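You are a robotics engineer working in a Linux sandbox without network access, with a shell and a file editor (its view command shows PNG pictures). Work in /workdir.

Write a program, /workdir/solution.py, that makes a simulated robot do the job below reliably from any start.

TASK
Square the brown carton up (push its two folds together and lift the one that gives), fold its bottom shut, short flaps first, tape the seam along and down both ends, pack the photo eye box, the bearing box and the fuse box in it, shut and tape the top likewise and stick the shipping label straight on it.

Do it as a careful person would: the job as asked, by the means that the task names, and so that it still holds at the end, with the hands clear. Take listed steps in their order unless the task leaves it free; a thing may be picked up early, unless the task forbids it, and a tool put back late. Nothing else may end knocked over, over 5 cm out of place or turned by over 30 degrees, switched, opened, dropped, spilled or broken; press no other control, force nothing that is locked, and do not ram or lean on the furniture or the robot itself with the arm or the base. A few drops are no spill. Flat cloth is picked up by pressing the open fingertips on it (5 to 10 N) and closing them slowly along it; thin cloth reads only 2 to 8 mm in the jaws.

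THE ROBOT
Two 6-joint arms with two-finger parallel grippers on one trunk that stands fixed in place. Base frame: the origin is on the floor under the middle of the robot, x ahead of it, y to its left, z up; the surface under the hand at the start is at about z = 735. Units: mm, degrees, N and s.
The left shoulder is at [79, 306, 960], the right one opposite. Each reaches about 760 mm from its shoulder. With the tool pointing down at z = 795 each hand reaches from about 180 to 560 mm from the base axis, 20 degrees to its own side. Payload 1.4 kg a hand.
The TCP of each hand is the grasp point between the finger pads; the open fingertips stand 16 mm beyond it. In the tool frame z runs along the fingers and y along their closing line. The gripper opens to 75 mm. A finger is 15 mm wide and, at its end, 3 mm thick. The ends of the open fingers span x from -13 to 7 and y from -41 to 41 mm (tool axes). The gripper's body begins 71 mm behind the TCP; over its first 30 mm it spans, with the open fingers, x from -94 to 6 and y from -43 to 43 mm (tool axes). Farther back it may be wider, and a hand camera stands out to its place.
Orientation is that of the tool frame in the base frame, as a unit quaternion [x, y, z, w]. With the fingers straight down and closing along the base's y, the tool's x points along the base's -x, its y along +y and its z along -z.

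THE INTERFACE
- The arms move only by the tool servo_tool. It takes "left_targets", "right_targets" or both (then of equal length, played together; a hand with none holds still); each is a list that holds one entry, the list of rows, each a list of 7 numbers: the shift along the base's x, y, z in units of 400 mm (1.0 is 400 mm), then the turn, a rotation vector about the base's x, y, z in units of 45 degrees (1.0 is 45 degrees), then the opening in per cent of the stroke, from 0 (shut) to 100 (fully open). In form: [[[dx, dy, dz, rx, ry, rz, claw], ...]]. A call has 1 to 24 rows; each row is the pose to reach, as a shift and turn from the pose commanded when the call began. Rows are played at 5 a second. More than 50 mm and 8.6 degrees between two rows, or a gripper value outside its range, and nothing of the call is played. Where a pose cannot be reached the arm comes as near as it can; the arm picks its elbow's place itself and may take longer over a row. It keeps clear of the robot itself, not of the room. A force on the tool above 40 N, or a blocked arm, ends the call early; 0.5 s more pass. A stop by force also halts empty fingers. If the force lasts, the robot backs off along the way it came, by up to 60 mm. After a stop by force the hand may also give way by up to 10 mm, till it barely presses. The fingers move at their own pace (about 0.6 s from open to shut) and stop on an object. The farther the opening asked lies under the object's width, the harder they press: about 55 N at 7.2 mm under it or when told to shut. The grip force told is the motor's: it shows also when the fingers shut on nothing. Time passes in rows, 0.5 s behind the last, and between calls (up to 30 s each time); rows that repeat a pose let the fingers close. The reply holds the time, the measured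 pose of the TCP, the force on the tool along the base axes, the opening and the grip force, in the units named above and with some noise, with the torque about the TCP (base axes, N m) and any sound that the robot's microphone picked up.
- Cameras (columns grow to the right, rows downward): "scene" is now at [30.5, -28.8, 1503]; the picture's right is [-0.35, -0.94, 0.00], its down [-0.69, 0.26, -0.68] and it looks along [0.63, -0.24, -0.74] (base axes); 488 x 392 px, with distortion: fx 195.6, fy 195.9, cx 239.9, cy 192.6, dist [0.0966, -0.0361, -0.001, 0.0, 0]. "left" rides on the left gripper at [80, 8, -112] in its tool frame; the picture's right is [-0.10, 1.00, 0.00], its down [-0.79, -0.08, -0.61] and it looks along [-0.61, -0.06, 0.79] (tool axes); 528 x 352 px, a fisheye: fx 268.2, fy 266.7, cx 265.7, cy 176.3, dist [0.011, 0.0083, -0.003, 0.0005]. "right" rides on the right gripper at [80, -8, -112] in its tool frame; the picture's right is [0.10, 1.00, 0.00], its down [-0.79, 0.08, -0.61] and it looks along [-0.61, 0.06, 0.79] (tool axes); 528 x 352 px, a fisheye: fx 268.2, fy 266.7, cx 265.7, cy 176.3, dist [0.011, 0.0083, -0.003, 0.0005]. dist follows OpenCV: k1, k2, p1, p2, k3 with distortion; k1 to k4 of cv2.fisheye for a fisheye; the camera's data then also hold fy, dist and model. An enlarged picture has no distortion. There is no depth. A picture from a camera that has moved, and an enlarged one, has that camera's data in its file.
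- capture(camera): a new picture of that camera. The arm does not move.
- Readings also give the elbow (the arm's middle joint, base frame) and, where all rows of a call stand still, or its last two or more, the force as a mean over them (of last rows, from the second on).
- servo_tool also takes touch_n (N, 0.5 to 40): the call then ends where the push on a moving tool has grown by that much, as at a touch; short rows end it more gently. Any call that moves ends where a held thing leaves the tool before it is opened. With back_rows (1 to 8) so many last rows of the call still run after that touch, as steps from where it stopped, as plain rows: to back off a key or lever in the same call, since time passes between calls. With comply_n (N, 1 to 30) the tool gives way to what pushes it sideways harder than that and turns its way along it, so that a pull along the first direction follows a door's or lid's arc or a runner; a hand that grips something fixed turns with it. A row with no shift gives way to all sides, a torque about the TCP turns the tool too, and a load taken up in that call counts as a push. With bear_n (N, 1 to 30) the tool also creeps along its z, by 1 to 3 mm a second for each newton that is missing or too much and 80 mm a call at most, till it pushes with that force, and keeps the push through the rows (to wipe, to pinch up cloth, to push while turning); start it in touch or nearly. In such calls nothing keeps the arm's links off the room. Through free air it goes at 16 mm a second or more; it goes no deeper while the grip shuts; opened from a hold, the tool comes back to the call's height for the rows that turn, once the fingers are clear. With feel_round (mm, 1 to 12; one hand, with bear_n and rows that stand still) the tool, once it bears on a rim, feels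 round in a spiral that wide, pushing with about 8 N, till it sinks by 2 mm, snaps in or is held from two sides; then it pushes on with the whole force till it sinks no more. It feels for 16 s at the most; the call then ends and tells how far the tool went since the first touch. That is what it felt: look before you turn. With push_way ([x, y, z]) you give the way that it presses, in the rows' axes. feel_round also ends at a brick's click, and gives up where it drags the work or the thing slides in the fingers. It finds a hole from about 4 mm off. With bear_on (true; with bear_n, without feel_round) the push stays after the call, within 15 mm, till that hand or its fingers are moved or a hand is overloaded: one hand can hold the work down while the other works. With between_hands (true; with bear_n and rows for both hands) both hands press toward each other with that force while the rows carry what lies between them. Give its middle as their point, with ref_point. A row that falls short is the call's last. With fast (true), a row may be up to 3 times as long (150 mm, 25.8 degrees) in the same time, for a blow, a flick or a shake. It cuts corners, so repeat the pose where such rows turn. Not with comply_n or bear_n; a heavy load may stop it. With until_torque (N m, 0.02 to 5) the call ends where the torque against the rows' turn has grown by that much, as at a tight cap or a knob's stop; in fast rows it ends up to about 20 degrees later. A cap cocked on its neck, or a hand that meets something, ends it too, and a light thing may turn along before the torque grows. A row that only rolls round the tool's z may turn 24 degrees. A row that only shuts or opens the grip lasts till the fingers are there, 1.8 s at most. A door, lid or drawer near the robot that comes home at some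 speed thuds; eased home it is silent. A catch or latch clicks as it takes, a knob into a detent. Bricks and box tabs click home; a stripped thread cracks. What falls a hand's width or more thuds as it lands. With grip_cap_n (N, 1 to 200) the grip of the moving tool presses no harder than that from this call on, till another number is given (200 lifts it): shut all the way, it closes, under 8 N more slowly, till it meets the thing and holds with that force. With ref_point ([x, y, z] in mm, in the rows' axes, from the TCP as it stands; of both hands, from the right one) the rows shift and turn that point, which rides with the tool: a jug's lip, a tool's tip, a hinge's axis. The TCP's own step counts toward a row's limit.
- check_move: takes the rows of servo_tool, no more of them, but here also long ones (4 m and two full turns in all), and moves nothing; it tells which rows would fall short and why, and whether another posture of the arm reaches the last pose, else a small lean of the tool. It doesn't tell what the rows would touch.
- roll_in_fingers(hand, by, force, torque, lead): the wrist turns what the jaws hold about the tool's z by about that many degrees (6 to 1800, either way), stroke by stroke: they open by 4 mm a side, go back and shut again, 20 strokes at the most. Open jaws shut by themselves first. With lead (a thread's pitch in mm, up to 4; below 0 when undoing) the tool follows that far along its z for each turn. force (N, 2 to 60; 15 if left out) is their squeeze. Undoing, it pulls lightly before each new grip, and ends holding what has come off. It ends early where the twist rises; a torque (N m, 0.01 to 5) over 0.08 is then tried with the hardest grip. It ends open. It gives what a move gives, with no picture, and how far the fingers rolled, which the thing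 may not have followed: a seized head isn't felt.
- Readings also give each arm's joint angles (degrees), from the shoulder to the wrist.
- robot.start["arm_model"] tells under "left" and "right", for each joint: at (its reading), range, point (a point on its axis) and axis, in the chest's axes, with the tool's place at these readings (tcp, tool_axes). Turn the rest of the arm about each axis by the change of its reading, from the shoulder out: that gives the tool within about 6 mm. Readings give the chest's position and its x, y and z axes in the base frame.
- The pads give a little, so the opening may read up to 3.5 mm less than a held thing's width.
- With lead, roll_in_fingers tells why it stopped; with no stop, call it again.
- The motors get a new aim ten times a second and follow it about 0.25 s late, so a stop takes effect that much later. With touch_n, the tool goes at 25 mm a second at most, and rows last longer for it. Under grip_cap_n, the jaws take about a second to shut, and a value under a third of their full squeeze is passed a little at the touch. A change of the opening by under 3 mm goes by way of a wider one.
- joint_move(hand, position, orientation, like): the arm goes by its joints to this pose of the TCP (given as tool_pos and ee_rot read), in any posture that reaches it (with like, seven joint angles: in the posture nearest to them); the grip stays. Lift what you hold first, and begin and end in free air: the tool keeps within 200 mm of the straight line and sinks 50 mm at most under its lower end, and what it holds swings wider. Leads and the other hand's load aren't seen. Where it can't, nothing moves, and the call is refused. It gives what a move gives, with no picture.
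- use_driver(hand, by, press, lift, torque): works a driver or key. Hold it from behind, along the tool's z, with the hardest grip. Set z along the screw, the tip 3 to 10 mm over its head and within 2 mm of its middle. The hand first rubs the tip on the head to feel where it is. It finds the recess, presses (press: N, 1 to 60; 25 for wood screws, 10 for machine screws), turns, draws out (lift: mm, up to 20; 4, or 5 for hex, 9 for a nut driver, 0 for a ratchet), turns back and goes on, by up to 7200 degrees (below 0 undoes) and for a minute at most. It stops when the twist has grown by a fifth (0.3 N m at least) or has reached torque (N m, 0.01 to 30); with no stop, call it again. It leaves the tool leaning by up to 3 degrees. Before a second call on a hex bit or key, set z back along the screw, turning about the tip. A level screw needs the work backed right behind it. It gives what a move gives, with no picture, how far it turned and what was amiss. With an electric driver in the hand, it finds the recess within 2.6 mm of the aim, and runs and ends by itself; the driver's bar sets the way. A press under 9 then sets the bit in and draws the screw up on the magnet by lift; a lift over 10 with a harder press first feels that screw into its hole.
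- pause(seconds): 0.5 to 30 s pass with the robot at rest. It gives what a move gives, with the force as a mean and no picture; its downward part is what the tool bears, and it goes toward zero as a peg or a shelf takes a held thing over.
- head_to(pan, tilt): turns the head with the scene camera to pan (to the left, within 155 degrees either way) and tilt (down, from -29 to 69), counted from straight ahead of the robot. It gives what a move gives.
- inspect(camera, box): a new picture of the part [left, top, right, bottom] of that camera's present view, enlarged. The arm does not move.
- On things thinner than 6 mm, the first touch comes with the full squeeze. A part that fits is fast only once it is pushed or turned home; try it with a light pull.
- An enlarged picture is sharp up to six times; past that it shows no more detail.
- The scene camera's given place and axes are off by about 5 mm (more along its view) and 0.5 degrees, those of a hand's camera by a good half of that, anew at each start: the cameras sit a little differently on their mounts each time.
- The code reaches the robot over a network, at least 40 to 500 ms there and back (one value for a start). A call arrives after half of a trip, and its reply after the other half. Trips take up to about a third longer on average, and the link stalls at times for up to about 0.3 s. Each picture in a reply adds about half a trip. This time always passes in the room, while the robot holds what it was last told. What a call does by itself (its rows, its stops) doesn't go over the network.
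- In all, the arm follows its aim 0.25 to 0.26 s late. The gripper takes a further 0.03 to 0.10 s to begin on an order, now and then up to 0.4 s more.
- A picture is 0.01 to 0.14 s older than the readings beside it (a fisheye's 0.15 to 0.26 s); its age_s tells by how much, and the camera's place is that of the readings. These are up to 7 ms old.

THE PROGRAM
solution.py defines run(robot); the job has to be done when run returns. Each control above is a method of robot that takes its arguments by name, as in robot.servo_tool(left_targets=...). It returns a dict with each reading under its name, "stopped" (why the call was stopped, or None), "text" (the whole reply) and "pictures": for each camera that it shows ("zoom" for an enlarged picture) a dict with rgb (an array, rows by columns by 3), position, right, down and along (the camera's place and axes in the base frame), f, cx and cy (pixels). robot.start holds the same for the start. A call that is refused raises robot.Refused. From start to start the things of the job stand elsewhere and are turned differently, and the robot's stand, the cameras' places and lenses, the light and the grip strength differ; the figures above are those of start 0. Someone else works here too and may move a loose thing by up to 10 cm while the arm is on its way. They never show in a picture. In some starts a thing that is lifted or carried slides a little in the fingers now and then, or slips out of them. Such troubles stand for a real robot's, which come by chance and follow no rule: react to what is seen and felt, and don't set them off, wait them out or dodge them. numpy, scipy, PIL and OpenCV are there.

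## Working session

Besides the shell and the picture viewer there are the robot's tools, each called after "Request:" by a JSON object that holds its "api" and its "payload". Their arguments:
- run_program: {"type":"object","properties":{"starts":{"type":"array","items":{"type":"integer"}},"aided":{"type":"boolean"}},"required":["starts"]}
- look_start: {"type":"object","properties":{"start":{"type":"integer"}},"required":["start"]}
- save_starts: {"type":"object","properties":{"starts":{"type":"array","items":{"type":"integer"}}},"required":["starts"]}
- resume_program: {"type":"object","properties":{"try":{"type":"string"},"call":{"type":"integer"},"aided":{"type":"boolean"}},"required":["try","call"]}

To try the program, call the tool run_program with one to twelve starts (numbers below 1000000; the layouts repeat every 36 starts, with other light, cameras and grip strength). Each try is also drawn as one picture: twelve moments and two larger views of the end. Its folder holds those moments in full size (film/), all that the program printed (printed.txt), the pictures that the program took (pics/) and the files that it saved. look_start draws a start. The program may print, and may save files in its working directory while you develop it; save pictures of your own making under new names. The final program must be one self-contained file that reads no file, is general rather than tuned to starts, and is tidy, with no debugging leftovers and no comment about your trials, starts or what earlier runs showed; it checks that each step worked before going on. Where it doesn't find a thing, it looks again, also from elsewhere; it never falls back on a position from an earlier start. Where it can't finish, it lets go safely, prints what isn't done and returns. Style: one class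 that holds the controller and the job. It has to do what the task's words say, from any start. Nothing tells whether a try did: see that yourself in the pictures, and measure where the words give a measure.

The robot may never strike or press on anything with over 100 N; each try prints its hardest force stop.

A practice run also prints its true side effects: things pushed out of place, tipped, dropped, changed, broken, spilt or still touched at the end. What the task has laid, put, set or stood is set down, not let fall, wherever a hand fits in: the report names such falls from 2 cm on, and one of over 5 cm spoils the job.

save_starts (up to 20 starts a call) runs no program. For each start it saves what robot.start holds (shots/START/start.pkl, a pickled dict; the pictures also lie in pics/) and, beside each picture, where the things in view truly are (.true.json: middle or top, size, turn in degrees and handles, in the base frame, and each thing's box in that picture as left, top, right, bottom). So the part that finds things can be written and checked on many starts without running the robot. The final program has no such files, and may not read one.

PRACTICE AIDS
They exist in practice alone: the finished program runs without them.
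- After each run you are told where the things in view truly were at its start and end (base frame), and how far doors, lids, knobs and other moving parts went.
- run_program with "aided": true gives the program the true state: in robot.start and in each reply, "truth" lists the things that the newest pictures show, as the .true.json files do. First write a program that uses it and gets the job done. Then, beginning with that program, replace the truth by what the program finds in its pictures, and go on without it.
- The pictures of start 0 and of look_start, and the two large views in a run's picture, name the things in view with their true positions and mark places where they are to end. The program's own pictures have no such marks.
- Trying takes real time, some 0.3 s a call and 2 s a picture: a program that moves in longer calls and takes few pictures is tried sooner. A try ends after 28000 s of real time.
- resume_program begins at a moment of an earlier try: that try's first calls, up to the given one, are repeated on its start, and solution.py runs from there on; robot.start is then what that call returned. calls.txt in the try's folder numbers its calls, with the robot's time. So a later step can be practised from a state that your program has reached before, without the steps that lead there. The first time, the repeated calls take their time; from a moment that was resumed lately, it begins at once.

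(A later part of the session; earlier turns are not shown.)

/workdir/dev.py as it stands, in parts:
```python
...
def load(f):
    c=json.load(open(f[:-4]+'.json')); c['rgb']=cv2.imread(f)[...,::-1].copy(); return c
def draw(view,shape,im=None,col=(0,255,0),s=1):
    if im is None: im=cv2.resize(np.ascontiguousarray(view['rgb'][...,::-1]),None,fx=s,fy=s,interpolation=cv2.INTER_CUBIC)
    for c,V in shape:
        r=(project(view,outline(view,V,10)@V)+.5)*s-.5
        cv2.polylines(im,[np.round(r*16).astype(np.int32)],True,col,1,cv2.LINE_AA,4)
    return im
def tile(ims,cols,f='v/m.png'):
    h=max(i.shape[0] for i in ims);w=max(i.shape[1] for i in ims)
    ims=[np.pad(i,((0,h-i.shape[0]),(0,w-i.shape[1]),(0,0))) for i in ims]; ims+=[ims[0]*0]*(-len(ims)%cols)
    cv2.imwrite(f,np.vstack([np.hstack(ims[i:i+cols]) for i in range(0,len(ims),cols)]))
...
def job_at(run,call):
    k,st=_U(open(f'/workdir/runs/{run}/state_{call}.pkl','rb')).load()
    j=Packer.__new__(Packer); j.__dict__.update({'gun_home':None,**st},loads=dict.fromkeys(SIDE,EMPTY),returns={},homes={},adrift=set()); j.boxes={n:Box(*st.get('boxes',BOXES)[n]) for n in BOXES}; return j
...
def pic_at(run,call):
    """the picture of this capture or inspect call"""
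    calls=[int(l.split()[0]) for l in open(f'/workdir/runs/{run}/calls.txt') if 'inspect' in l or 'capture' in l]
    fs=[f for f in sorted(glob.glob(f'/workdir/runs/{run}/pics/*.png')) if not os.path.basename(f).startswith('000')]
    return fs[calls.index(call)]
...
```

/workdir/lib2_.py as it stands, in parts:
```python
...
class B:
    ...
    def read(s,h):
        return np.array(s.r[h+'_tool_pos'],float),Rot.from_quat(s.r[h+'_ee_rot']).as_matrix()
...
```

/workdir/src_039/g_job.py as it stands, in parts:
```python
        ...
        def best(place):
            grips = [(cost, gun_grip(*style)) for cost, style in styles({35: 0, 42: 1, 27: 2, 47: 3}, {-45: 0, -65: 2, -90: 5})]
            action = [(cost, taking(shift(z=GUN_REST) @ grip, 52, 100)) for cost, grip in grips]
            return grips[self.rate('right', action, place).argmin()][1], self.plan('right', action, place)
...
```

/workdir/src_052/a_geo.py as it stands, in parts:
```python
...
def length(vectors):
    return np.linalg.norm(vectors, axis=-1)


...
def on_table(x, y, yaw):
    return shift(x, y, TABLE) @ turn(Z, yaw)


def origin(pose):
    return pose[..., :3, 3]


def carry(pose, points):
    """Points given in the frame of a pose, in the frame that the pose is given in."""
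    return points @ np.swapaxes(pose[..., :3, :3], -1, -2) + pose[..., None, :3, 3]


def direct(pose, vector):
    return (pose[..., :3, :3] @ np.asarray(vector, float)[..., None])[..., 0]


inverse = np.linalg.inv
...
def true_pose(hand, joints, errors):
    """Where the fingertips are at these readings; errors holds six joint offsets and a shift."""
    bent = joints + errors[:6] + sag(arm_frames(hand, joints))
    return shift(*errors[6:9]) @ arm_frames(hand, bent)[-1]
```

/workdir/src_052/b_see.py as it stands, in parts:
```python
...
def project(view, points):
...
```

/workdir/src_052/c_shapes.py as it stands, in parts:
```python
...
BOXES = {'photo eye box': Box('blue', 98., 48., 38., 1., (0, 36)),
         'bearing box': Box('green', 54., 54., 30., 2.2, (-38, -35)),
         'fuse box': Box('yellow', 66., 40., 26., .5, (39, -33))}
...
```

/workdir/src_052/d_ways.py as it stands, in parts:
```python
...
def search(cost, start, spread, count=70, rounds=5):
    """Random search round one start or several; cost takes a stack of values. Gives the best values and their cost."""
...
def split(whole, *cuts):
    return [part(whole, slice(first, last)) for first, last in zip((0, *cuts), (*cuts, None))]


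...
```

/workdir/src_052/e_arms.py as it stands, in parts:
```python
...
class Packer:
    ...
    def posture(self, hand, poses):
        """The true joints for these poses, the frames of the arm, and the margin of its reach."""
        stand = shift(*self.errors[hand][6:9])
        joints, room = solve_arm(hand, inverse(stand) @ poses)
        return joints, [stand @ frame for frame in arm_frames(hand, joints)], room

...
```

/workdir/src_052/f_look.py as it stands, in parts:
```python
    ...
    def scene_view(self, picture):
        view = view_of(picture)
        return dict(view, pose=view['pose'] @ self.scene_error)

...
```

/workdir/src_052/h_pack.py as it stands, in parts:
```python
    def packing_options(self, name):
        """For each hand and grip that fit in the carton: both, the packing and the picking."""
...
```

View /workdir/v/m.png

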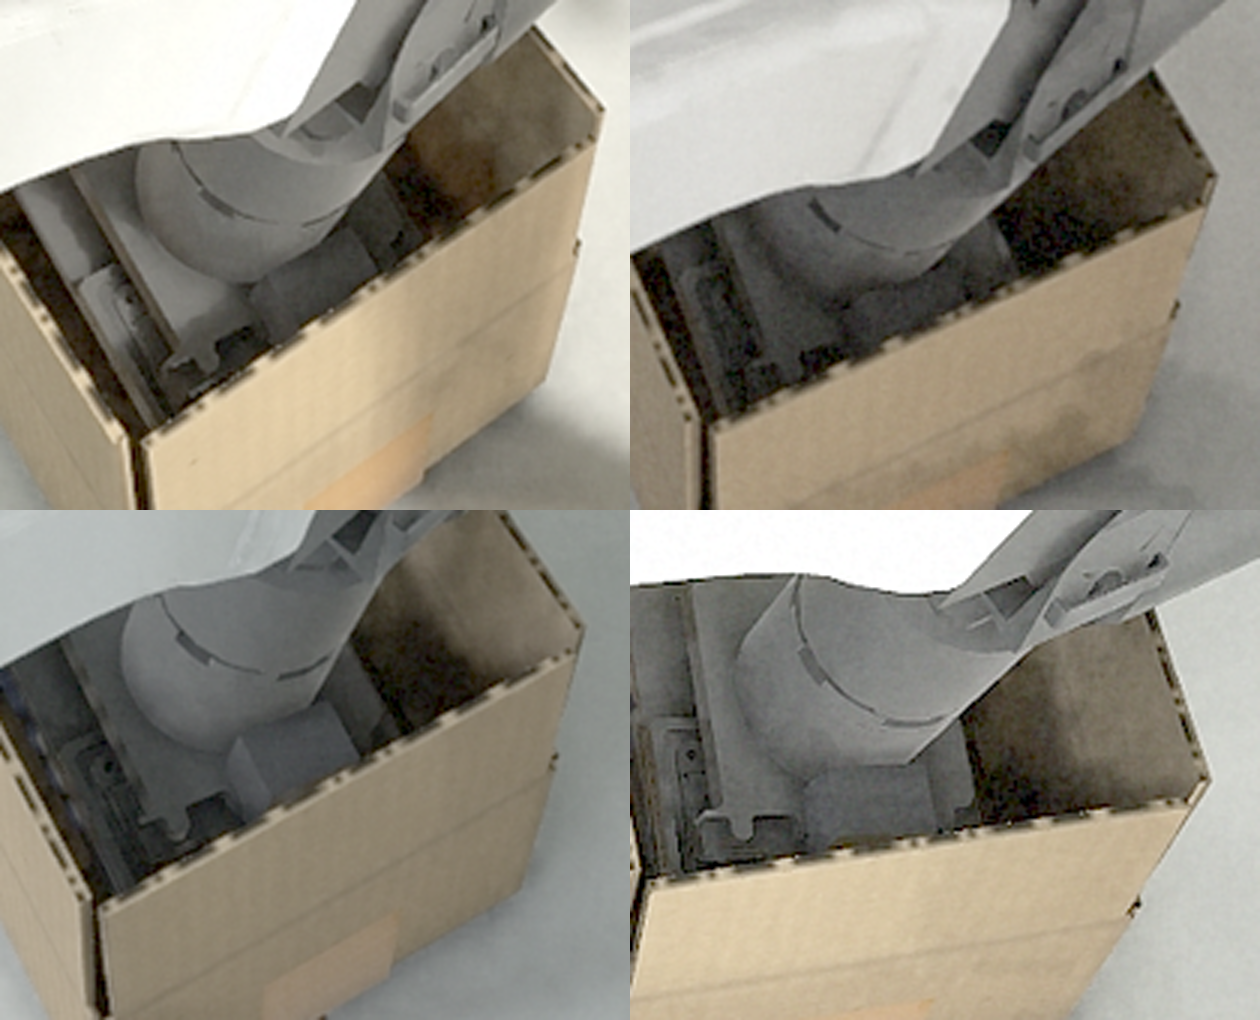

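```bash
cd /workdir && grep -h HIGH runs/05[12]_start*/log.txt | sed 's/  */ /g; s/bearing\[[^ ]* [^ ]* [^ ]* //; s/shippin.*//' | cut -c1-330; python - <<'E'
import json,glob
from dev import *
f=pic_at('052_start129',321); print(glob.glob(f[:-4]+'*')); print(open(f[:-4]+'.json').read()[:600])
E
```

```text
 361 891 71 HIGH bearing box q [-46.2 57.8 66.7 47.7 -23.7 -41.9] lag [-0.2 2.1 -0. 2.1 -1.1 0.1] local [-24.1 -40.5 45.2 -20.4 14.2 -3.4] Bw=92 bbf=90 brown c[353, -135, 787]y-179t90 btf=1 fbf=90 ftf=1 fuse bo[580, 194, 748]y-83t0 lbf=90 lw=88 photo e[350, -27, 761]y-180t0 rbf=90 rtf=1 rw=88 
 348 862 63 HIGH bearing box q [ 13.7 34.4 107.1 48.3 -11.2 24.8] lag [0.3 3.5 1.5 1.2 0. 0.3] local [ -4.6 -22.7 45.8 -15.6 6.3 -2.5] Bw=93 bbf=90 brown c[357, -153, 787]y-6t90 btf=1 fbf=90 ftf=1 fuse bo[323, 140, 748]y-145t0 lbf=90 ltf=1 lw=87 photo e[362, -199, 761]y-8t0 rbf=90 rw=87 
 414 1065 101 HIGH fuse box q [ 23.6 19.6 131.9 1.4 -23.4 16.2] lag [-0. 1.8 0.7 0.1 1.2 0.6] local [ 56.2 -30.2 32.5 -13.1 -26.1 2.7] Bw=92 bbf=90 brown c[349, -121, 787]y0t90 btf=1 fbf=90 ftf=1 fuse bo[395, -229, 776]y-6t25 lbf=90 lw=88 photo e[354, -158, 761]y180t0 rbf=90 rtf=-2 rw=88 
 409 987 80 HIGH bearing box q [ 7.4 58.7 61.9 66.6 -11.1 14.9] lag [ 0.1 2.3 1.3 2.3 -0.3 -0.2] local [ -6.4 -26.3 45.5 -16.6 6.2 -2.9] Bw=93 bbf=90 brown c[488, -326, 788]y180t90 btf=-0 fbf=90 ftf=1 fuse bo[639, 133, 748]y-16t0 lbf=90 lw=87 photo e[481, -216, 762]y179t0 rbf=90 rtf=1 rw=87 
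 449 1070 85 HIGH fuse box q [ 7.1 40. 97.6 15.3 -11.9 3.2] lag [ 0. 2.4 1. -1.1 0.7 0.5] local [ 53.7 -31.7 40.5 -13.2 -25.4 2.8] Bw=93 bbf=90 brown c[485, -322, 787]y180t90 btf=-0 fbf=90 ftf=1 fuse bo[524, -275, 782]y-3t15 lbf=90 ltf=1 lw=87 photo e[479, -212, 761]y179t0 rbf=90 rw=87 
 279 728 65 HIGH photo eye box q [-59.4 56.1 64.9 62.3 10. 106. ] lag [-0. 1.7 0.3 2.1 0.4 -0.2] local [ 10.3 14.8 44.7 -9.9 -13.9 178.6] Bw=92 bbf=90 brown c[341, 0, 792]y18t92 btf=0 fbf=90 ftf=0 fuse bo[339, 186, 748]y-136t0 lbf=92 lw=88 photo e[364, -55, 770]y-162t8 rbf=90 rtf=-0 rw=88 
 320 810 67 HIGH bearing box q [-45.3 56.9 69.8 39.7 -22.6 -58.7] lag [-0. 0.8 0.6 -0. -0.4 -0.1] local [-34.8 -37.3 40.5 -19.4 17.1 -3.2] Bw=92 bbf=90 brown c[341, 1, 787]y18t90 btf=-1 fbf=90 ftf=0 fuse bo[339, 186, 748]y-136t0 lbf=90 ltf=1 lw=88 photo e[352, -46, 761]y-163t0 rbf=90 rw=88 
 380 855 67 HIGH bearing box q [ 2.4 62.2 56.5 71.9 -16.5 5.6] lag [ 0.1 1.5 1.9 1.6 -0.4 -0.1] local [ -7.5 -29.5 44.3 -17.4 6.8 -2.7] Bw=91 bbf=90 brown c[478, -224, 788]y0t90 btf=1 fbf=90 ftf=0 fuse bo[641, 113, 748]y56t0 lbf=90 ltf=1 lw=89 photo e[480, -266, 762]y-179t1 rbf=90 rw=89 
 420 931 71 HIGH fuse box q [ 1.4 42.3 93.2 19.8 -12.6 -5. ] lag [ 0. 2.7 1.6 -1.3 0.6 0.6] local [ 58. -32.2 46.9 -13.4 -26. 2.9] Bw=91 bbf=90 brown c[479, -223, 787]y0t90 btf=1 fbf=90 ftf=0 fuse bo[526, -331, 783]y-2t14 lbf=90 lw=89 photo e[480, -262, 761]y180t0 rbf=90 rtf=-3 rw=89 
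 295 738 63 HIGH photo eye box q [-58.7 59.6 60.6 67.1 14.8 112.4] lag [0.3 1.5 1.3 1. 0.2 0.1] local [ 19. 13.3 49.9 -20.4 -14.2 177.2] Bw=92 bbf=90 brown c[344, -16, 793]y10t92 btf=0 fbf=90 ftf=1 fuse bo[578, 249, 748]y-59t0 lbf=92 lw=88 photo e[359, -76, 781]y-170t9 rbf=91 rtf=0 rw=88 
 317 787 64 HIGH bearing box q [-45. 65.2 52.7 56. -21.6 -53.1] lag [-0. 0.6 0.7 0.3 -0. 0.3] local [-25.5 -38.7 40.9 -19.7 11. -1.9] Bw=92 bbf=90 brown c[346, -15, 787]y9t90 btf=-1 fbf=90 ftf=1 fuse bo[578, 249, 748]y-59t0 lbf=90 ltf=-1 lw=88 photo e[352, -67, 761]y-168t0 rbf=90 rw=88 
 334 800 70 HIGH fuse box q [-53.5 63.2 60.4 38.7 15.2 102.4] lag [0.1 1.3 0.8 0.9 0. 0.1] local [ 37.8 -39.8 33.2 27.1 -23.2 -174.1] Bw=92 bbf=90 brown c[462, -148, 787]y-151t90 btf=0 fbf=90 ftf=-2 fuse bo[475, -97, 766]y29t25 lbf=90 ltf=0 lw=88 photo e[406, -52, 761]y27t0 rbf=90 rw=88 
 278 664 54 HIGH bearing box q [-32.6 62.3 58. 62.1 -24.3 -33.9] lag [-0. 2. 0.8 1.2 -1.2 -0.5] local [-22.9 -38.5 46.9 -19.6 13.8 -4.1] Bw=92 bbf=90 brown c[398, 91, 788]y5t90 btf=1 fbf=90 ftf=1 fuse bo[435, 335, 748]y-135t0 lbf=90 ltf=1 lw=88 photo e[406, 45, 762]y5t0 rbf=90 rw=88 
 292 757 56 HIGH bearing box q [-37.4 59.1 65.9 49.9 -25.9 -46.3] lag [-0.1 1.2 0.7 1. -1.3 -0.2] local [-26.8 -39.4 41.3 -19.8 15. -3.5] Bw=92 bbf=90 brown c[367, 45, 789]y14t90 btf=1 fbf=90 ftf=1 fuse bo[439, 183, 748]y178t0 lbf=90 ltf=-2 lw=88 photo e[383, 4, 762]y-167t0 rbf=90 rw=88 
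 241 625 40 HIGH photo eye box q [-56.6 60.4 57.8 71.2 9.5 108.8] lag [0.3 1.3 1. 0.6 0.2 0.1] local [ 9.2 17.3 46.5 -10.4 -15.6 178.4] Bw=92 bbf=90 brown c[349, -5, 791]y14t91 btf=0 fbf=90 ftf=2 fuse bo[481, 106, 748]y-100t0 lbf=92 lw=88 photo e[366, -60, 774]y-167t10 rbf=90 rtf=-0 rw=88 
 321 834 81 HIGH photo eye box q [-57.4 51.9 74.8 60.3 14.8 102.5] lag [0. 1.9 1.1 1.7 0.3 0.1] local [ 19.5 10.4 50.2 -19.8 -12.5 177.8] Bw=92 bbf=90 brown c[383, -121, 787]y-161t88 btf=0 fbf=90 ftf=0 fuse bo[444, 310, 748]y-36t0 lbf=92 ltf=1 lw=88 photo e[353, -36, 778]y-161t9 rbf=90 rw=88 
 344 890 82 HIGH bearing box q [-42.5 51. 77.2 40.9 -20.8 -61.6] lag [-0.1 2.3 0.9 -0.6 1.4 0.3] local [-27.2 -43.6 58. -21.5 11.9 -2.2] Bw=92 bbf=90 brown c[381, -121, 787]y-162t90 btf=0 fbf=90 ftf=-1 fuse bo[444, 310, 748]y-36t0 lbf=90 lw=88 photo e[346, -40, 767]y-161t17 rbf=90 rtf=-1 rw=88 
 276 660 60 HIGH bearing box q [-41.1 62.1 59.5 48.7 -25. -53.6] lag [-0.1 1.2 0.2 1.4 -1.3 -0.1] local [-28.1 -38.7 40.2 -19.7 15.2 -3.5] Bw=91 bbf=90 brown c[378, 14, 787]y12t90 btf=1 fbf=90 ftf=1 fuse bo[374, 234, 748]y-131t0 lbf=90 ltf=-1 lw=89 photo e[393, -28, 762]y11t0 rbf=90 rw=89 
 277 651 48 HIGH photo eye box q [-52.4 53.4 71.4 61.5 9.2 108. ] lag [0.2 1.2 1.1 0.4 0.2 0. ] local [ 9.9 18.5 45. -10.3 -16.1 178.4] Bw=92 bbf=90 brown c[368, 36, 790]y17t91 btf=0 fbf=90 ftf=1 fuse bo[424, 229, 748]y-78t0 lbf=91 lw=88 photo e[390, -17, 776]y-163t10 rbf=90 rtf=-0 rw=88 
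['/workdir/runs/052_start129/pics/371_left.png', '/workdir/runs/052_start129/pics/371_left.json']
{"position": [429.5, -37.6, 924.2], "right": [0.247, -0.9496, -0.1931], "down": [-0.8498, -0.308, 0.4279], "along": [-0.4657, 0.0584, -0.883], "f": 268.2, "cx": 265.7, "cy": 176.3, "fy": 266.7, "dist": [0.011, 0.0083, -0.003, 0.0005], "model": "fisheye", "age_s": 0.204}
```

```bash
cd /workdir && cat > z4.py <<'E'
from dev import *
import re
rows=[]
for d in sorted(glob.glob('runs/05[12]_start*')):
    run=d[5:]; L=open(d+'/log.txt').read().split('\n'); step=0; place=None; j=None; seen=set()
    for l in L:
        s=re.sub(r'\s+',' ',l).replace('[ ','[')
        if '====' in l:
            step=int(l.split('====')[1].split()[0])
            if step in (9,10,11): j=job_at(run,int(l.split()[0]))
        m=re.search(r'measure: \d \[([^]]*)\]',s)
        if m: place=np.array(m[1].split(),float)
        m=re.search(r'follow: (.) \[([^]]*)\] e\[([^]]*)\] F\[-?0\. -?0\. -2\.\]',s)
        if m and step in (9,10,11) and step not in seen:
            hand='left' if m[1]=='l' else 'right'; p=np.array(m[2].split(),float); e=np.array(m[3].split(),float)
            name=[*BOXES][step-9]; F=on_table(*place); best=[]
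            for h,grip,action,_ in j.packing_options(name):
                if h!=hand: continue
                for c,ph in action:
                    P=F@ph[0].poses[-1]
                    if length(origin(P)-p)<1.3:
                        q,fr,room=j.posture(hand,P)
                        best.append((-min(room,5),length(origin(P)-p),q,ph[0].poses[-1],inverse(F)@fr[4],inverse(F)@fr[3]))
            if not best: continue
            seen.add(step); _,_,q,P,W,W3=min(best,key=lambda b:b[:2])
            rows.append((step,hand,round(q[5]),f"{run[9:]:4s} {name[:5]} {hand[0]} q{q.round()} tip{origin(P).round()} up{(-P[:3,2]*57).round()[:2]} camx{P[0,0]:+.0f} wrist{origin(W).round()} e{direct(inverse(F),e).round()}"))
for r in sorted(rows): print(re.sub(r'\s+',' ',r[3].replace('.',' ')))
E
python z4.py
```

```text
43 photo l q[-43 61 58 71 10 -70 ] tip[16 31 34 ] up[ -6 -13 ] camx-1 wrist[ 41 -11 215 ] e[-2 -1 7 ]
130 photo l q[-46 66 47 71 17 -58 ] tip[16 31 34 ] up[-12 -13 ] camx-1 wrist[ 21 -11 216 ] e[-3 -1 3 ]
88 photo l q[-49 60 59 69 12 -58 ] tip[16 31 34 ] up[ -6 -13 ] camx-1 wrist[ 41 -11 215 ] e[ 2 -1 2 ]
118 photo l q[-41 65 50 72 12 -55 ] tip[16 31 34 ] up[ -6 -13 ] camx-1 wrist[ 41 -11 215 ] e[-2 -1 2 ]
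11 photo l q[-50 62 57 68 13 -50 ] tip[16 31 34 ] up[ -6 -13 ] camx-1 wrist[ 41 -11 215 ] e[ 2 -2 8 ]
133 photo l q[-45 60 60 66 13 -50 ] tip[16 31 34 ] up[ -6 -13 ] camx-1 wrist[ 41 -11 215 ] e[-0 -1 2 ]
110 photo l q[-36 62 56 66 14 -41 ] tip[16 31 34 ] up[ -6 -13 ] camx-1 wrist[ 41 -11 215 ] e[ 1 -2 2 ]
73 photo l q[-59 58 65 68 9 103 ] tip[ 8 31 34 ] up[ -6 -13 ] camx+1 wrist[-55 -9 206 ] e[ 2 -16 11 ]
129 photo l q[-57 54 76 60 15 104 ] tip[16 31 34 ] up[-12 -13 ] camx+1 wrist[-65 -7 198 ] e[ 4 -20 17 ]
125 photo l q[-56 62 59 69 10 110 ] tip[ 8 31 34 ] up[ -6 -13 ] camx+1 wrist[-55 -9 206 ] e[ 1 -14 13 ]
132 photo l q[-53 54 73 63 10 111 ] tip[ 8 31 34 ] up[ -6 -13 ] camx+1 wrist[-55 -9 206 ] e[ 2 -12 11 ]
80 photo l q[-59 61 62 64 16 112 ] tip[16 31 34 ] up[-12 -13 ] camx+1 wrist[-65 -7 198 ] e[ 3 -18 16 ]
76 photo r q[-2 56 70 54 13 -1 ] tip[ 0 31 34 ] up[ -0 -13 ] camx-1 wrist[ 44 -10 211 ] e[1 0 1 ]
3 photo r q[25 60 63 63 13 0 ] tip[-8 31 34 ] up[ 6 -13 ] camx-1 wrist[ 55 -9 206 ] e[ 6 -0 2 ]
84 photo r q[30 51 78 51 13 0 ] tip[ 0 31 34 ] up[ -0 -13 ] camx-1 wrist[ 44 -10 211 ] e[ 0 -1 0 ]
126 photo r q[25 57 67 56 13 2 ] tip[ 0 31 34 ] up[ -0 -13 ] camx-1 wrist[ 44 -10 211 ] e[ 1 -1 -1 ]
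34 photo r q[ 5 51 78 50 13 6 ] tip[ 0 31 34 ] up[ -0 -13 ] camx-1 wrist[ 44 -10 211 ] e[-1 -0 -1 ]
26 photo r q[ 7 24 125 20 16 16 ] tip[16 29 35 ] up[ -6 -18 ] camx-1 wrist[ 41 -28 212 ] e[ 1 -1 4 ]
128 photo r q[37 57 68 57 14 17 ] tip[-8 31 34 ] up[ 6 -13 ] camx-1 wrist[ 55 -9 206 ] e[-0 -1 0 ]
104 photo r q[36 50 81 45 12 20 ] tip[ 0 31 34 ] up[ -0 -13 ] camx-1 wrist[ 44 -10 211 ] e[-1 0 -1 ]
27 photo r q[ 19 23 124 23 10 20 ] tip[16 31 34 ] up[ -6 -13 ] camx-1 wrist[ 41 -11 215 ] e[0 0 3 ]
123 photo r q[26 44 92 39 12 23 ] tip[ 0 31 34 ] up[ -0 -13 ] camx-1 wrist[ 44 -10 211 ] e[-0 -1 -1 ]
121 photo r q[30 57 67 51 12 25 ] tip[ 0 31 34 ] up[ -0 -13 ] camx-1 wrist[ 44 -10 211 ] e[-1 -1 0 ]
114 photo r q[33 61 59 52 10 37 ] tip[ 0 31 34 ] up[ -0 -13 ] camx-1 wrist[ 44 -10 211 ] e[-2 -1 0 ]
125 beari l q[-44 63 61 47 -20 -57 ] tip[-30 -31 28 ] up[12 17 ] camx-1 wrist[ 51 22 189 ] e[ 4 -6 9 ]
132 beari l q[-40 59 67 45 -20 -56 ] tip[-30 -31 28 ] up[12 17 ] camx-1 wrist[ 51 22 189 ] e[ 4 -5 9 ]
104 beari l q[-40 55 76 41 -20 -55 ] tip[-30 -31 28 ] up[12 17 ] camx-1 wrist[ 51 22 189 ] e[ 4 -4 7 ]
88 beari l q[-46 53 80 39 -20 -55 ] tip[-30 -31 28 ] up[12 17 ] camx-1 wrist[ 51 22 189 ] e[ 3 -5 6 ]
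128 beari l q[-37 59 70 46 -25 -54 ] tip[-38 -31 28 ] up[18 17 ] camx-1 wrist[ 60 19 180 ] e[ 7 -7 11 ]
80 beari l q[-46 67 54 52 -20 -53 ] tip[-30 -31 28 ] up[12 17 ] camx-1 wrist[ 51 22 189 ] e[ 5 -8 12 ]
130 beari l q[-41 64 60 52 -25 -51 ] tip[-38 -31 28 ] up[18 17 ] camx-1 wrist[ 60 19 180 ] e[ 9 -8 12 ]
118 beari l q[-37 61 67 50 -25 -49 ] tip[-38 -31 28 ] up[18 17 ] camx-1 wrist[ 60 19 180 ] e[11 -9 13 ]
121 beari l q[-40 67 53 56 -21 -45 ] tip[-30 -31 28 ] up[12 17 ] camx-1 wrist[ 51 22 189 ] e[ 3 -2 7 ]
133 beari l q[-42 55 76 45 -21 -45 ] tip[-30 -31 28 ] up[12 17 ] camx-1 wrist[ 51 22 189 ] e[ 3 -2 8 ]
11 beari l q[-46 60 68 52 -25 -43 ] tip[-38 -31 28 ] up[18 17 ] camx-1 wrist[ 60 19 180 ] e[ 14 -10 17 ]
110 beari l q[-32 64 59 61 -25 -33 ] tip[-38 -31 28 ] up[18 17 ] camx-1 wrist[ 60 19 180 ] e[15 -8 18 ]
114 beari l q[-36 67 54 60 -22 -31 ] tip[-30 -31 28 ] up[12 17 ] camx-1 wrist[ 51 22 189 ] e[ 8 -4 10 ]
43 beari l q[-51 42 97 25 -15 101 ] tip[-30 -31 28 ] up[12 17 ] camx+1 wrist[-35 27 207 ] e[ 3 -4 5 ]
84 beari l q[-47 60 63 45 -27 103 ] tip[-46 -31 28 ] up[23 16 ] camx+1 wrist[-12 26 204 ] e[ 1 -6 8 ]
123 beari l q[-52 63 57 48 -27 104 ] tip[-46 -31 28 ] up[23 16 ] camx+1 wrist[-12 26 204 ] e[ 1 -4 8 ]
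126 beari l q[-49 65 53 49 -17 107 ] tip[-30 -31 28 ] up[12 17 ] camx+1 wrist[-35 27 207 ] e[ 1 -4 4 ]
3 beari l q[-51 64 54 50 -22 107 ] tip[-38 -31 28 ] up[18 17 ] camx+1 wrist[-24 27 206 ] e[ 0 -2 8 ]
73 beari l q[-54 46 88 34 -23 109 ] tip[-38 -31 28 ] up[18 17 ] camx+1 wrist[-24 27 206 ] e[ 3 -6 12 ]
129 beari l q[-52 43 95 29 -17 110 ] tip[-30 -31 28 ] up[12 17 ] camx+1 wrist[-35 27 207 ] e[ 3 -13 30 ]
76 beari r q[ 2 64 59 70 -17 6 ] tip[-30 -31 28 ] up[12 17 ] camx-1 wrist[ 51 22 189 ] e[23 1 16 ]
34 beari r q[ 8 61 64 70 -15 14 ] tip[-30 -31 28 ] up[12 17 ] camx-1 wrist[ 51 22 189 ] e[24 5 17 ]
26 beari r q[ 15 38 109 51 -12 25 ] tip[-30 -31 28 ] up[12 17 ] camx-1 wrist[ 51 22 189 ] e[25 8 17 ]
27 beari r q[ 23 37 110 52 -11 27 ] tip[-30 -31 28 ] up[12 17 ] camx-1 wrist[ 51 22 189 ] e[26 11 11 ]
84 fuse l q[-44 64 55 43 14 -74 ] tip[ 39 -31 21 ] up[-18 12 ] camx-1 wrist[ 25 11 203 ] e[-1 -8 12 ]
43 fuse l q[-44 48 87 26 13 -71 ] tip[ 39 -31 21 ] up[-18 12 ] camx-1 wrist[ 25 11 203 ] e[ 0 -9 10 ]
73 fuse l q[-49 52 79 30 11 -65 ] tip[ 39 -31 21 ] up[-18 12 ] camx-1 wrist[ 25 11 203 ] e[-2 -3 7 ]
129 fuse l q[-47 49 87 22 15 -62 ] tip[ 47 -31 21 ] up[-23 12 ] camx-1 wrist[ 13 11 201 ] e[-1 2 2 ]
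128 fuse l q[-42 49 86 22 15 -61 ] tip[ 47 -31 21 ] up[-23 12 ] camx-1 wrist[ 13 11 201 ] e[-2 3 2 ]
125 fuse l q[-48 55 74 27 14 -60 ] tip[ 47 -31 21 ] up[-23 12 ] camx-1 wrist[ 13 11 201 ] e[-2 1 3 ]
132 fuse l q[-44 52 80 25 14 -59 ] tip[ 47 -31 21 ] up[-23 12 ] camx-1 wrist[ 13 11 201 ] e[-1 1 1 ]
88 fuse l q[-50 46 91 19 14 -58 ] tip[ 47 -31 21 ] up[-23 12 ] camx-1 wrist[ 13 11 201 ] e[-2 3 3 ]
130 fuse l q[-46 52 80 24 13 -57 ] tip[ 47 -31 21 ] up[-23 12 ] camx-1 wrist[ 13 11 201 ] e[-1 3 -1 ]
80 fuse l q[-50 57 71 28 13 -56 ] tip[ 47 -31 21 ] up[-23 12 ] camx-1 wrist[ 13 11 201 ] e[0 2 5 ]
11 fuse l q[-52 48 88 19 12 -53 ] tip[ 47 -31 21 ] up[-23 12 ] camx-1 wrist[ 13 11 201 ] e[ 1 -0 3 ]
121 fuse l q[-44 54 76 25 10 -50 ] tip[ 47 -31 21 ] up[-23 12 ] camx-1 wrist[ 13 11 201 ] e[-2 2 2 ]
133 fuse l q[-46 46 92 16 10 -50 ] tip[ 47 -31 21 ] up[-23 12 ] camx-1 wrist[ 13 11 201 ] e[-3 3 1 ]
110 fuse l q[-37 49 87 18 8 -45 ] tip[ 47 -31 21 ] up[-23 12 ] camx-1 wrist[ 13 11 201 ] e[ 2 -1 5 ]
114 fuse l q[-40 52 81 20 4 -38 ] tip[ 47 -31 21 ] up[-23 12 ] camx-1 wrist[ 13 11 201 ] e[-4 3 0 ]
123 fuse l q[-55 66 53 47 4 99 ] tip[ 23 -31 21 ] up[-6 13 ] camx+1 wrist[-40 9 193 ] e[-2 -2 2 ]
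126 fuse l q[-52 70 50 43 14 105 ] tip[ 39 -31 21 ] up[-18 12 ] camx+1 wrist[-59 5 177 ] e[-1 -3 7 ]
76 fuse r q[ 1 45 95 16 -13 -4 ] tip[ 47 -31 21 ] up[-23 12 ] camx-1 wrist[ 13 11 201 ] e[11 -2 26 ]
3 fuse r q[ 28 45 95 17 -14 -0 ] tip[ 47 -31 21 ] up[-23 12 ] camx-1 wrist[ 13 11 201 ] e[-4 1 -1 ]
34 fuse r q[ 8 42 99 16 -15 3 ] tip[ 47 -31 21 ] up[-23 12 ] camx-1 wrist[ 13 11 201 ] e[ 7 -1 20 ]
27 fuse r q[ 24 21 133 8 -21 18 ] tip[ 47 -31 21 ] up[-23 12 ] camx-1 wrist[ 13 11 201 ] e[ 9 1 11 ]
104 fuse r q[ 40 44 95 23 -21 19 ] tip[ 47 -31 21 ] up[-23 12 ] camx-1 wrist[ 13 11 201 ] e[-3 -0 -2 ]
```

```bash
cd /workdir && sed -n 94,158p src/a_geo.py && cat > z5.py <<'E'
exec(open('z4.py').read().split('for r in sorted(rows)')[0].replace('''rows.append((step,''','''data.append((run,name,hand,q,W,P,direct(inverse(F),e))); rows.append((step,''').replace('rows=[]','rows=[];data=[]'))
pickle.dump(data,open('z5.pkl','wb'))
E
python z5.py; cat > z6.py <<'E'
from dev import *
import re
data=pickle.load(open('z5.pkl','rb')); out=[]
for run,name,hand,q,W,P,e in data:
    a=W[:3,2]; o=origin(W)
    t=min((np.sign(a[0])*110-o[0])/a[0],(np.sign(a[1])*75-o[1])/a[1]); p=o+t*a
    out.append((p[2],f"{run[9:]:4s} {name[:5]} {hand[0]} q6 {q[5]:4.0f} axis {(a*100).round()} t {t:.0f} cross {p.round()} e {e.round()}"))
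for _,s in sorted(out): print(re.sub(r'\s+',' ',s.replace('.',' ')))
E
python z6.py
```

```text
TIP = 16.                                            # fingertips beyond the TCP
UPPER_ARM, FOREARM, ELBOW_RISE, WRIST, HAND, HAND_OFFSET = 264., 245., 60., 74., 166.3 + TIP, 44.
JOINT_AXES = (Z, Y, Y, Y, Z, X)
JOINT_LOW = np.array([-148, -88, 18, -88, -88, -118.])
JOINT_HIGH = np.array([148, 118, 175, 88, 88, 118.])
STIFFNESS = np.radians([80, 80, 80, 10, 10, 10])     # N m a degree, of the motors
FLEX = np.array([0, .05, .05, .5, .4, 0])            # degrees a N m that the readings miss
MOST_LAG = 102.                                      # an arm that lags much more is taken for blocked
LINK_MASSES = np.array([1.4, 1., .45, .35, .65])
LINKS = (shift(), shift(20), shift(z=UPPER_ARM) @ turn(Y, -90), shift(FOREARM, 0, ELBOW_RISE), shift(WRIST), shift())
LAST_LINK = shift(HAND, 0, -HAND_OFFSET) @ turn(Y, 90)


def arm_frames(hand, joints):
    """The poses of the six joints and of the fingertips."""
    frames = [shift(60, 300 * SIDE[hand], 960)]
    for link, axis, angle in zip(LINKS, JOINT_AXES, np.moveaxis(joints, -1, 0)):
        frames.append(frames[-1] @ link @ turn(axis, angle))
    return frames[1:] + [frames[-1] @ LAST_LINK]


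def solve_arm(hand, pose):
    """The joints for a pose, and how far they are from their limits (negative: out of reach)."""
    wrist = origin(pose @ inverse(LAST_LINK)) - [60, 300 * SIDE[hand], 960]
    yaw = bearing(wrist[..., 0], wrist[..., 1])
    local = turn(Z, -yaw) @ pose @ turn(Y, -90)
    pitch = wrap(bearing(local[..., 0, 0], -local[..., 2, 0]) - 60) + 60
    swing = np.degrees(np.arcsin(np.clip(local[..., 1, 0], -1, 1)))
    rest = turn(Z, -swing) @ turn(Y, -pitch) @ local
    out = length(wrist[..., :2]) - 20 - WRIST * cos(pitch)
    up = wrist[..., 2] + WRIST * sin(pitch)
    a, b, c = UPPER_ARM, np.hypot(FOREARM, ELBOW_RISE), np.hypot(out, up)
    shoulder = bearing(up, out) - np.degrees(np.arccos(np.clip((a * a + c * c - b * b) / (2 * a * c), -1, 1)))
    elbow = bearing(FOREARM, ELBOW_RISE) + np.degrees(np.arccos(np.clip((c * c - a * a - b * b) / (2 * a * b), -1, 1)))
    roll = bearing(rest[..., 1, 1], rest[..., 2, 1])
    joints = np.stack([yaw, shoulder, elbow, pitch - shoulder - elbow + 90, swing, roll], -1)
    room = np.minimum(joints - JOINT_LOW, JOINT_HIGH - joints).min(-1)
    return joints, np.minimum(room, (a + b - c) / 2)


def levers(frames):
    """The axes of the joints, and how far the fingertips move for a radian of each."""
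    axes = np.stack([direct(frame, axis) for frame, axis in zip(frames, JOINT_AXES)], -2)
    return axes, np.cross(axes, np.stack([origin(frames[6]) - origin(frame) for frame in frames[:6]], -2))


def sag(frames):
    """How far the arm's own weight bends each joint beyond its reading."""
    at = [origin(frame) for frame in frames]
    centres = np.stack([(at[1] + at[2]) / 2, (at[2] + at[3]) / 2, at[4], origin(frames[5] @ shift(25)),
                        origin(frames[6] @ shift(-HAND_OFFSET, 0, -111))], -2)
    torques = []
    for k, (frame, axis) in enumerate(zip(frames, JOINT_AXES)):
        borne = slice(max(k - 1, 0), None)
        lever = LINK_MASSES[borne] @ (centres[..., borne, :] - at[k][..., None, :])
        torques.append((direct(frame, axis) * np.cross(lever, -9.81 * Z)).sum(-1))
    return np.stack(torques, -1) / 1000 * FLEX


def true_pose(hand, joints, errors):
    """Where the fingertips are at these readings; errors holds six joint offsets and a shift."""
    bent = joints + errors[:6] + sag(arm_frames(hand, joints))
    return shift(*errors[6:9]) @ arm_frames(hand, bent)[-1]


27 beari r q6 27 axis [ 87 37 -32 ] t 68 cross [110 47 168 ] e [26 11 11 ]
26 beari r q6 25 axis [ 88 35 -31 ] t 67 cross [110 45 169 ] e [25 8 17 ]
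34 beari r q6 14 axis [ 95 17 -27 ] t 62 cross [110 32 173 ] e [24 5 17 ]
76 beari r q6 6 axis [ 97 4 -23 ] t 61 cross [110 24 175 ] e [23 1 16 ]
110 beari l q6 -33 axis [ 80 -60 -8 ] t 62 cross [110 -19 176 ] e [15 -8 18 ]
11 beari l q6 -43 axis [ 69 -72 -0 ] t 72 cross [110 -33 180 ] e [ 14 -10 17 ]
118 beari l q6 -49 axis [ 62 -78 4 ] t 81 cross [110 -44 184 ] e [11 -9 13 ]
130 beari l q6 -51 axis [ 59 -80 6 ] t 84 cross [110 -49 185 ] e [ 9 -8 12 ]
129 photo l q6 104 axis [ 24 -96 -17 ] t 71 cross [-48 -75 187 ] e [ 4 -20 17 ]
128 beari l q6 -54 axis [ 56 -82 8 ] t 89 cross [110 -54 187 ] e [ 7 -7 11 ]
80 photo l q6 112 axis [ 37 -92 -13 ] t 74 cross [-38 -75 189 ] e [ 3 -18 16 ]
114 beari l q6 -31 axis [ 84 -55 -1 ] t 71 cross [110 -17 189 ] e [ 8 -4 10 ]
73 photo l q6 103 axis [ 23 -95 -20 ] t 69 cross [-39 -75 192 ] e [ 2 -16 11 ]
125 photo l q6 110 axis [ 34 -92 -18 ] t 72 cross [-30 -75 193 ] e [ 1 -14 13 ]
132 photo l q6 111 axis [ 35 -92 -18 ] t 72 cross [-30 -75 193 ] e [ 2 -12 11 ]
133 beari l q6 -45 axis [ 69 -72 8 ] t 85 cross [110 -39 196 ] e [ 3 -2 8 ]
121 beari l q6 -45 axis [ 69 -72 8 ] t 85 cross [110 -40 196 ] e [ 3 -2 7 ]
3 photo r q6 0 axis [ 99 3 -10 ] t 55 cross [110 -7 200 ] e [ 6 -0 2 ]
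80 beari l q6 -53 axis [ 59 -80 13 ] t 100 cross [110 -58 202 ] e [ 5 -8 12 ]
126 fuse l q6 105 axis [ 24 -92 29 ] t 87 cross [-38 -75 202 ] e [-1 -3 7 ]
43 photo l q6 -70 axis [ 33 -93 -18 ] t 69 cross [ 64 -75 202 ] e [-2 -1 7 ]
88 beari l q6 -55 axis [ 57 -81 14 ] t 104 cross [110 -63 204 ] e [ 3 -5 6 ]
128 photo r q6 17 axis [95 31 -3 ] t 58 cross [110 9 204 ] e [-0 -1 0 ]
88 photo l q6 -58 axis [ 52 -84 -14 ] t 76 cross [ 81 -75 204 ] e [ 2 -1 2 ]
104 beari l q6 -55 axis [ 55 -82 14 ] t 106 cross [110 -66 205 ] e [ 4 -4 7 ]
118 photo l q6 -55 axis [ 57 -81 -13 ] t 79 cross [ 86 -75 205 ] e [-2 -1 2 ]
132 beari l q6 -56 axis [ 55 -82 15 ] t 108 cross [110 -67 205 ] e [ 4 -5 9 ]
11 photo l q6 -50 axis [ 63 -77 -11 ] t 84 cross [ 94 -75 206 ] e [ 2 -2 8 ]
133 photo l q6 -50 axis [ 65 -76 -10 ] t 85 cross [ 96 -75 206 ] e [-0 -1 2 ]
125 beari l q6 -57 axis [ 54 -83 15 ] t 110 cross [110 -70 206 ] e [ 4 -6 9 ]
110 photo l q6 -41 axis [ 75 -65 -7 ] t 92 cross [110 -71 208 ] e [ 1 -2 2 ]
130 photo l q6 -58 axis [ 52 -85 -8 ] t 75 cross [ 61 -75 210 ] e [-3 -1 3 ]
76 photo r q6 -1 axis [100 -2 -1 ] t 66 cross [110 -11 211 ] e [1 0 1 ]
84 photo r q6 0 axis [100 1 0 ] t 66 cross [110 -10 211 ] e [ 0 -1 0 ]
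126 photo r q6 2 axis [100 3 1 ] t 66 cross [110 -8 212 ] e [ 1 -1 -1 ]
34 photo r q6 6 axis [99 11 2 ] t 66 cross [110 -3 213 ] e [-1 -0 -1 ]
123 fuse l q6 99 axis [ 16 -96 24 ] t 88 cross [-25 -75 214 ] e [-2 -2 2 ]
104 photo r q6 20 axis [94 34 8 ] t 70 cross [110 14 217 ] e [-1 0 -1 ]
123 photo r q6 23 axis [92 38 9 ] t 72 cross [110 17 217 ] e [-0 -1 -1 ]
121 photo r q6 25 axis [91 41 9 ] t 73 cross [110 20 218 ] e [-1 -1 0 ]
114 photo r q6 37 axis [80 59 14 ] t 83 cross [110 39 223 ] e [-2 -1 0 ]
26 photo r q6 16 axis [95 24 18 ] t 73 cross [110 -11 225 ] e [ 1 -1 4 ]
123 beari l q6 104 axis [ 21 -95 21 ] t 106 cross [ 11 -75 226 ] e [ 1 -4 8 ]
84 beari l q6 103 axis [ 21 -95 21 ] t 106 cross [ 10 -75 226 ] e [ 1 -6 8 ]
27 photo r q6 20 axis [94 31 17 ] t 74 cross [110 12 228 ] e [0 0 3 ]
73 beari l q6 109 axis [ 31 -93 20 ] t 110 cross [ 10 -75 228 ] e [ 3 -6 12 ]
3 beari l q6 107 axis [ 27 -94 21 ] t 109 cross [ 6 -75 229 ] e [ 0 -2 8 ]
129 beari l q6 110 axis [ 34 -91 22 ] t 112 cross [ 3 -75 231 ] e [ 3 -13 30 ]
84 fuse l q6 -74 axis [ 27 -92 30 ] t 94 cross [ 50 -75 232 ] e [-1 -8 12 ]
126 beari l q6 107 axis [ 29 -93 24 ] t 110 cross [ -3 -75 233 ] e [ 1 -4 4 ]
43 fuse l q6 -71 axis [ 31 -90 31 ] t 96 cross [ 55 -75 233 ] e [ 0 -9 10 ]
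104 fuse r q6 19 axis [86 40 30 ] t 112 cross [110 56 235 ] e [-3 -0 -2 ]
27 fuse r q6 18 axis [87 38 31 ] t 111 cross [110 54 235 ] e [ 9 1 11 ]
43 beari l q6 101 axis [ 19 -94 26 ] t 108 cross [-14 -75 235 ] e [ 3 -4 5 ]
73 fuse l q6 -65 axis [ 40 -85 33 ] t 101 cross [ 65 -75 237 ] e [-2 -3 7 ]
129 fuse l q6 -62 axis [ 43 -82 38 ] t 105 cross [ 58 -75 241 ] e [-1 2 2 ]
34 fuse r q6 3 axis [91 14 38 ] t 106 cross [110 26 242 ] e [ 7 -1 20 ]
128 fuse l q6 -61 axis [ 45 -80 39 ] t 107 cross [ 61 -75 242 ] e [-2 3 2 ]
3 fuse r q6 -0 axis [91 9 40 ] t 106 cross [110 20 243 ] e [-4 1 -1 ]
125 fuse l q6 -60 axis [ 46 -80 39 ] t 108 cross [ 63 -75 243 ] e [-2 1 3 ]
132 fuse l q6 -59 axis [ 47 -79 40 ] t 109 cross [ 64 -75 244 ] e [-1 1 1 ]
76 fuse r q6 -4 axis [91 3 41 ] t 106 cross [110 14 244 ] e [11 -2 26 ]
88 fuse l q6 -58 axis [ 48 -78 40 ] t 110 cross [ 66 -75 245 ] e [-2 3 3 ]
130 fuse l q6 -57 axis [ 50 -76 41 ] t 112 cross [ 70 -75 246 ] e [-1 3 -1 ]
80 fuse l q6 -56 axis [ 51 -76 41 ] t 113 cross [ 70 -75 247 ] e [0 2 5 ]
11 fuse l q6 -53 axis [ 55 -72 42 ] t 118 cross [ 78 -75 250 ] e [ 1 -0 3 ]
121 fuse l q6 -50 axis [ 58 -69 43 ] t 124 cross [ 85 -75 254 ] e [-2 2 2 ]
133 fuse l q6 -50 axis [ 59 -68 43 ] t 125 cross [ 87 -75 254 ] e [-3 3 1 ]
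110 fuse l q6 -45 axis [ 65 -62 44 ] t 138 cross [102 -75 261 ] e [ 2 -1 5 ]
114 fuse l q6 -38 axis [ 72 -52 45 ] t 134 cross [110 -60 261 ] e [-4 3 0 ]
```

```bash
cd /workdir && cat > z7.py <<'E'
from dev import *
import re
ims=[]
for run in ('052_start129','052_start110','051_start34'):
  for l in open(f'runs/{run}/log.txt'):
    if '==== 9' in l: j=job_at(run,int(l.split()[0]))
    if 'HIGH' in l and len(ims)<4:
        c=int(l.split()[0]); q=np.array(re.search(r'q \[([^]]*)\]',l)[1].split(),float); hand='left' if q[0]<-25 else 'right'
        tip=true_pose(hand,q,j.errors[hand]); joints,frames,_=j.posture(hand,tip)
        v=j.scene_view(load(pic_at(run,c-1))); im=draw(v,[],s=2); im=(255*(im/255.)**.7).astype(np.uint8)
        for m,r,col in [(carry(frames[4],np.array([[0,0,t]]))[0],r,(0,0,255)) for t,r in ((0,2),(30,2),(60,2),(90,2),(120,2),(55,28),(88,26))]+[(origin(frames[3]),2,(0,255,0))]:
            p=(project(v,m)+.5)*2; rr=r*v['f']/length(m-origin(v['pose']))*2
            cv2.circle(im,tuple(p.astype(int).tolist()),int(rr),col,1)
        ims.append(im[:620])
tile(ims,2)
E
python z7.py
```

```text
(no output)
```

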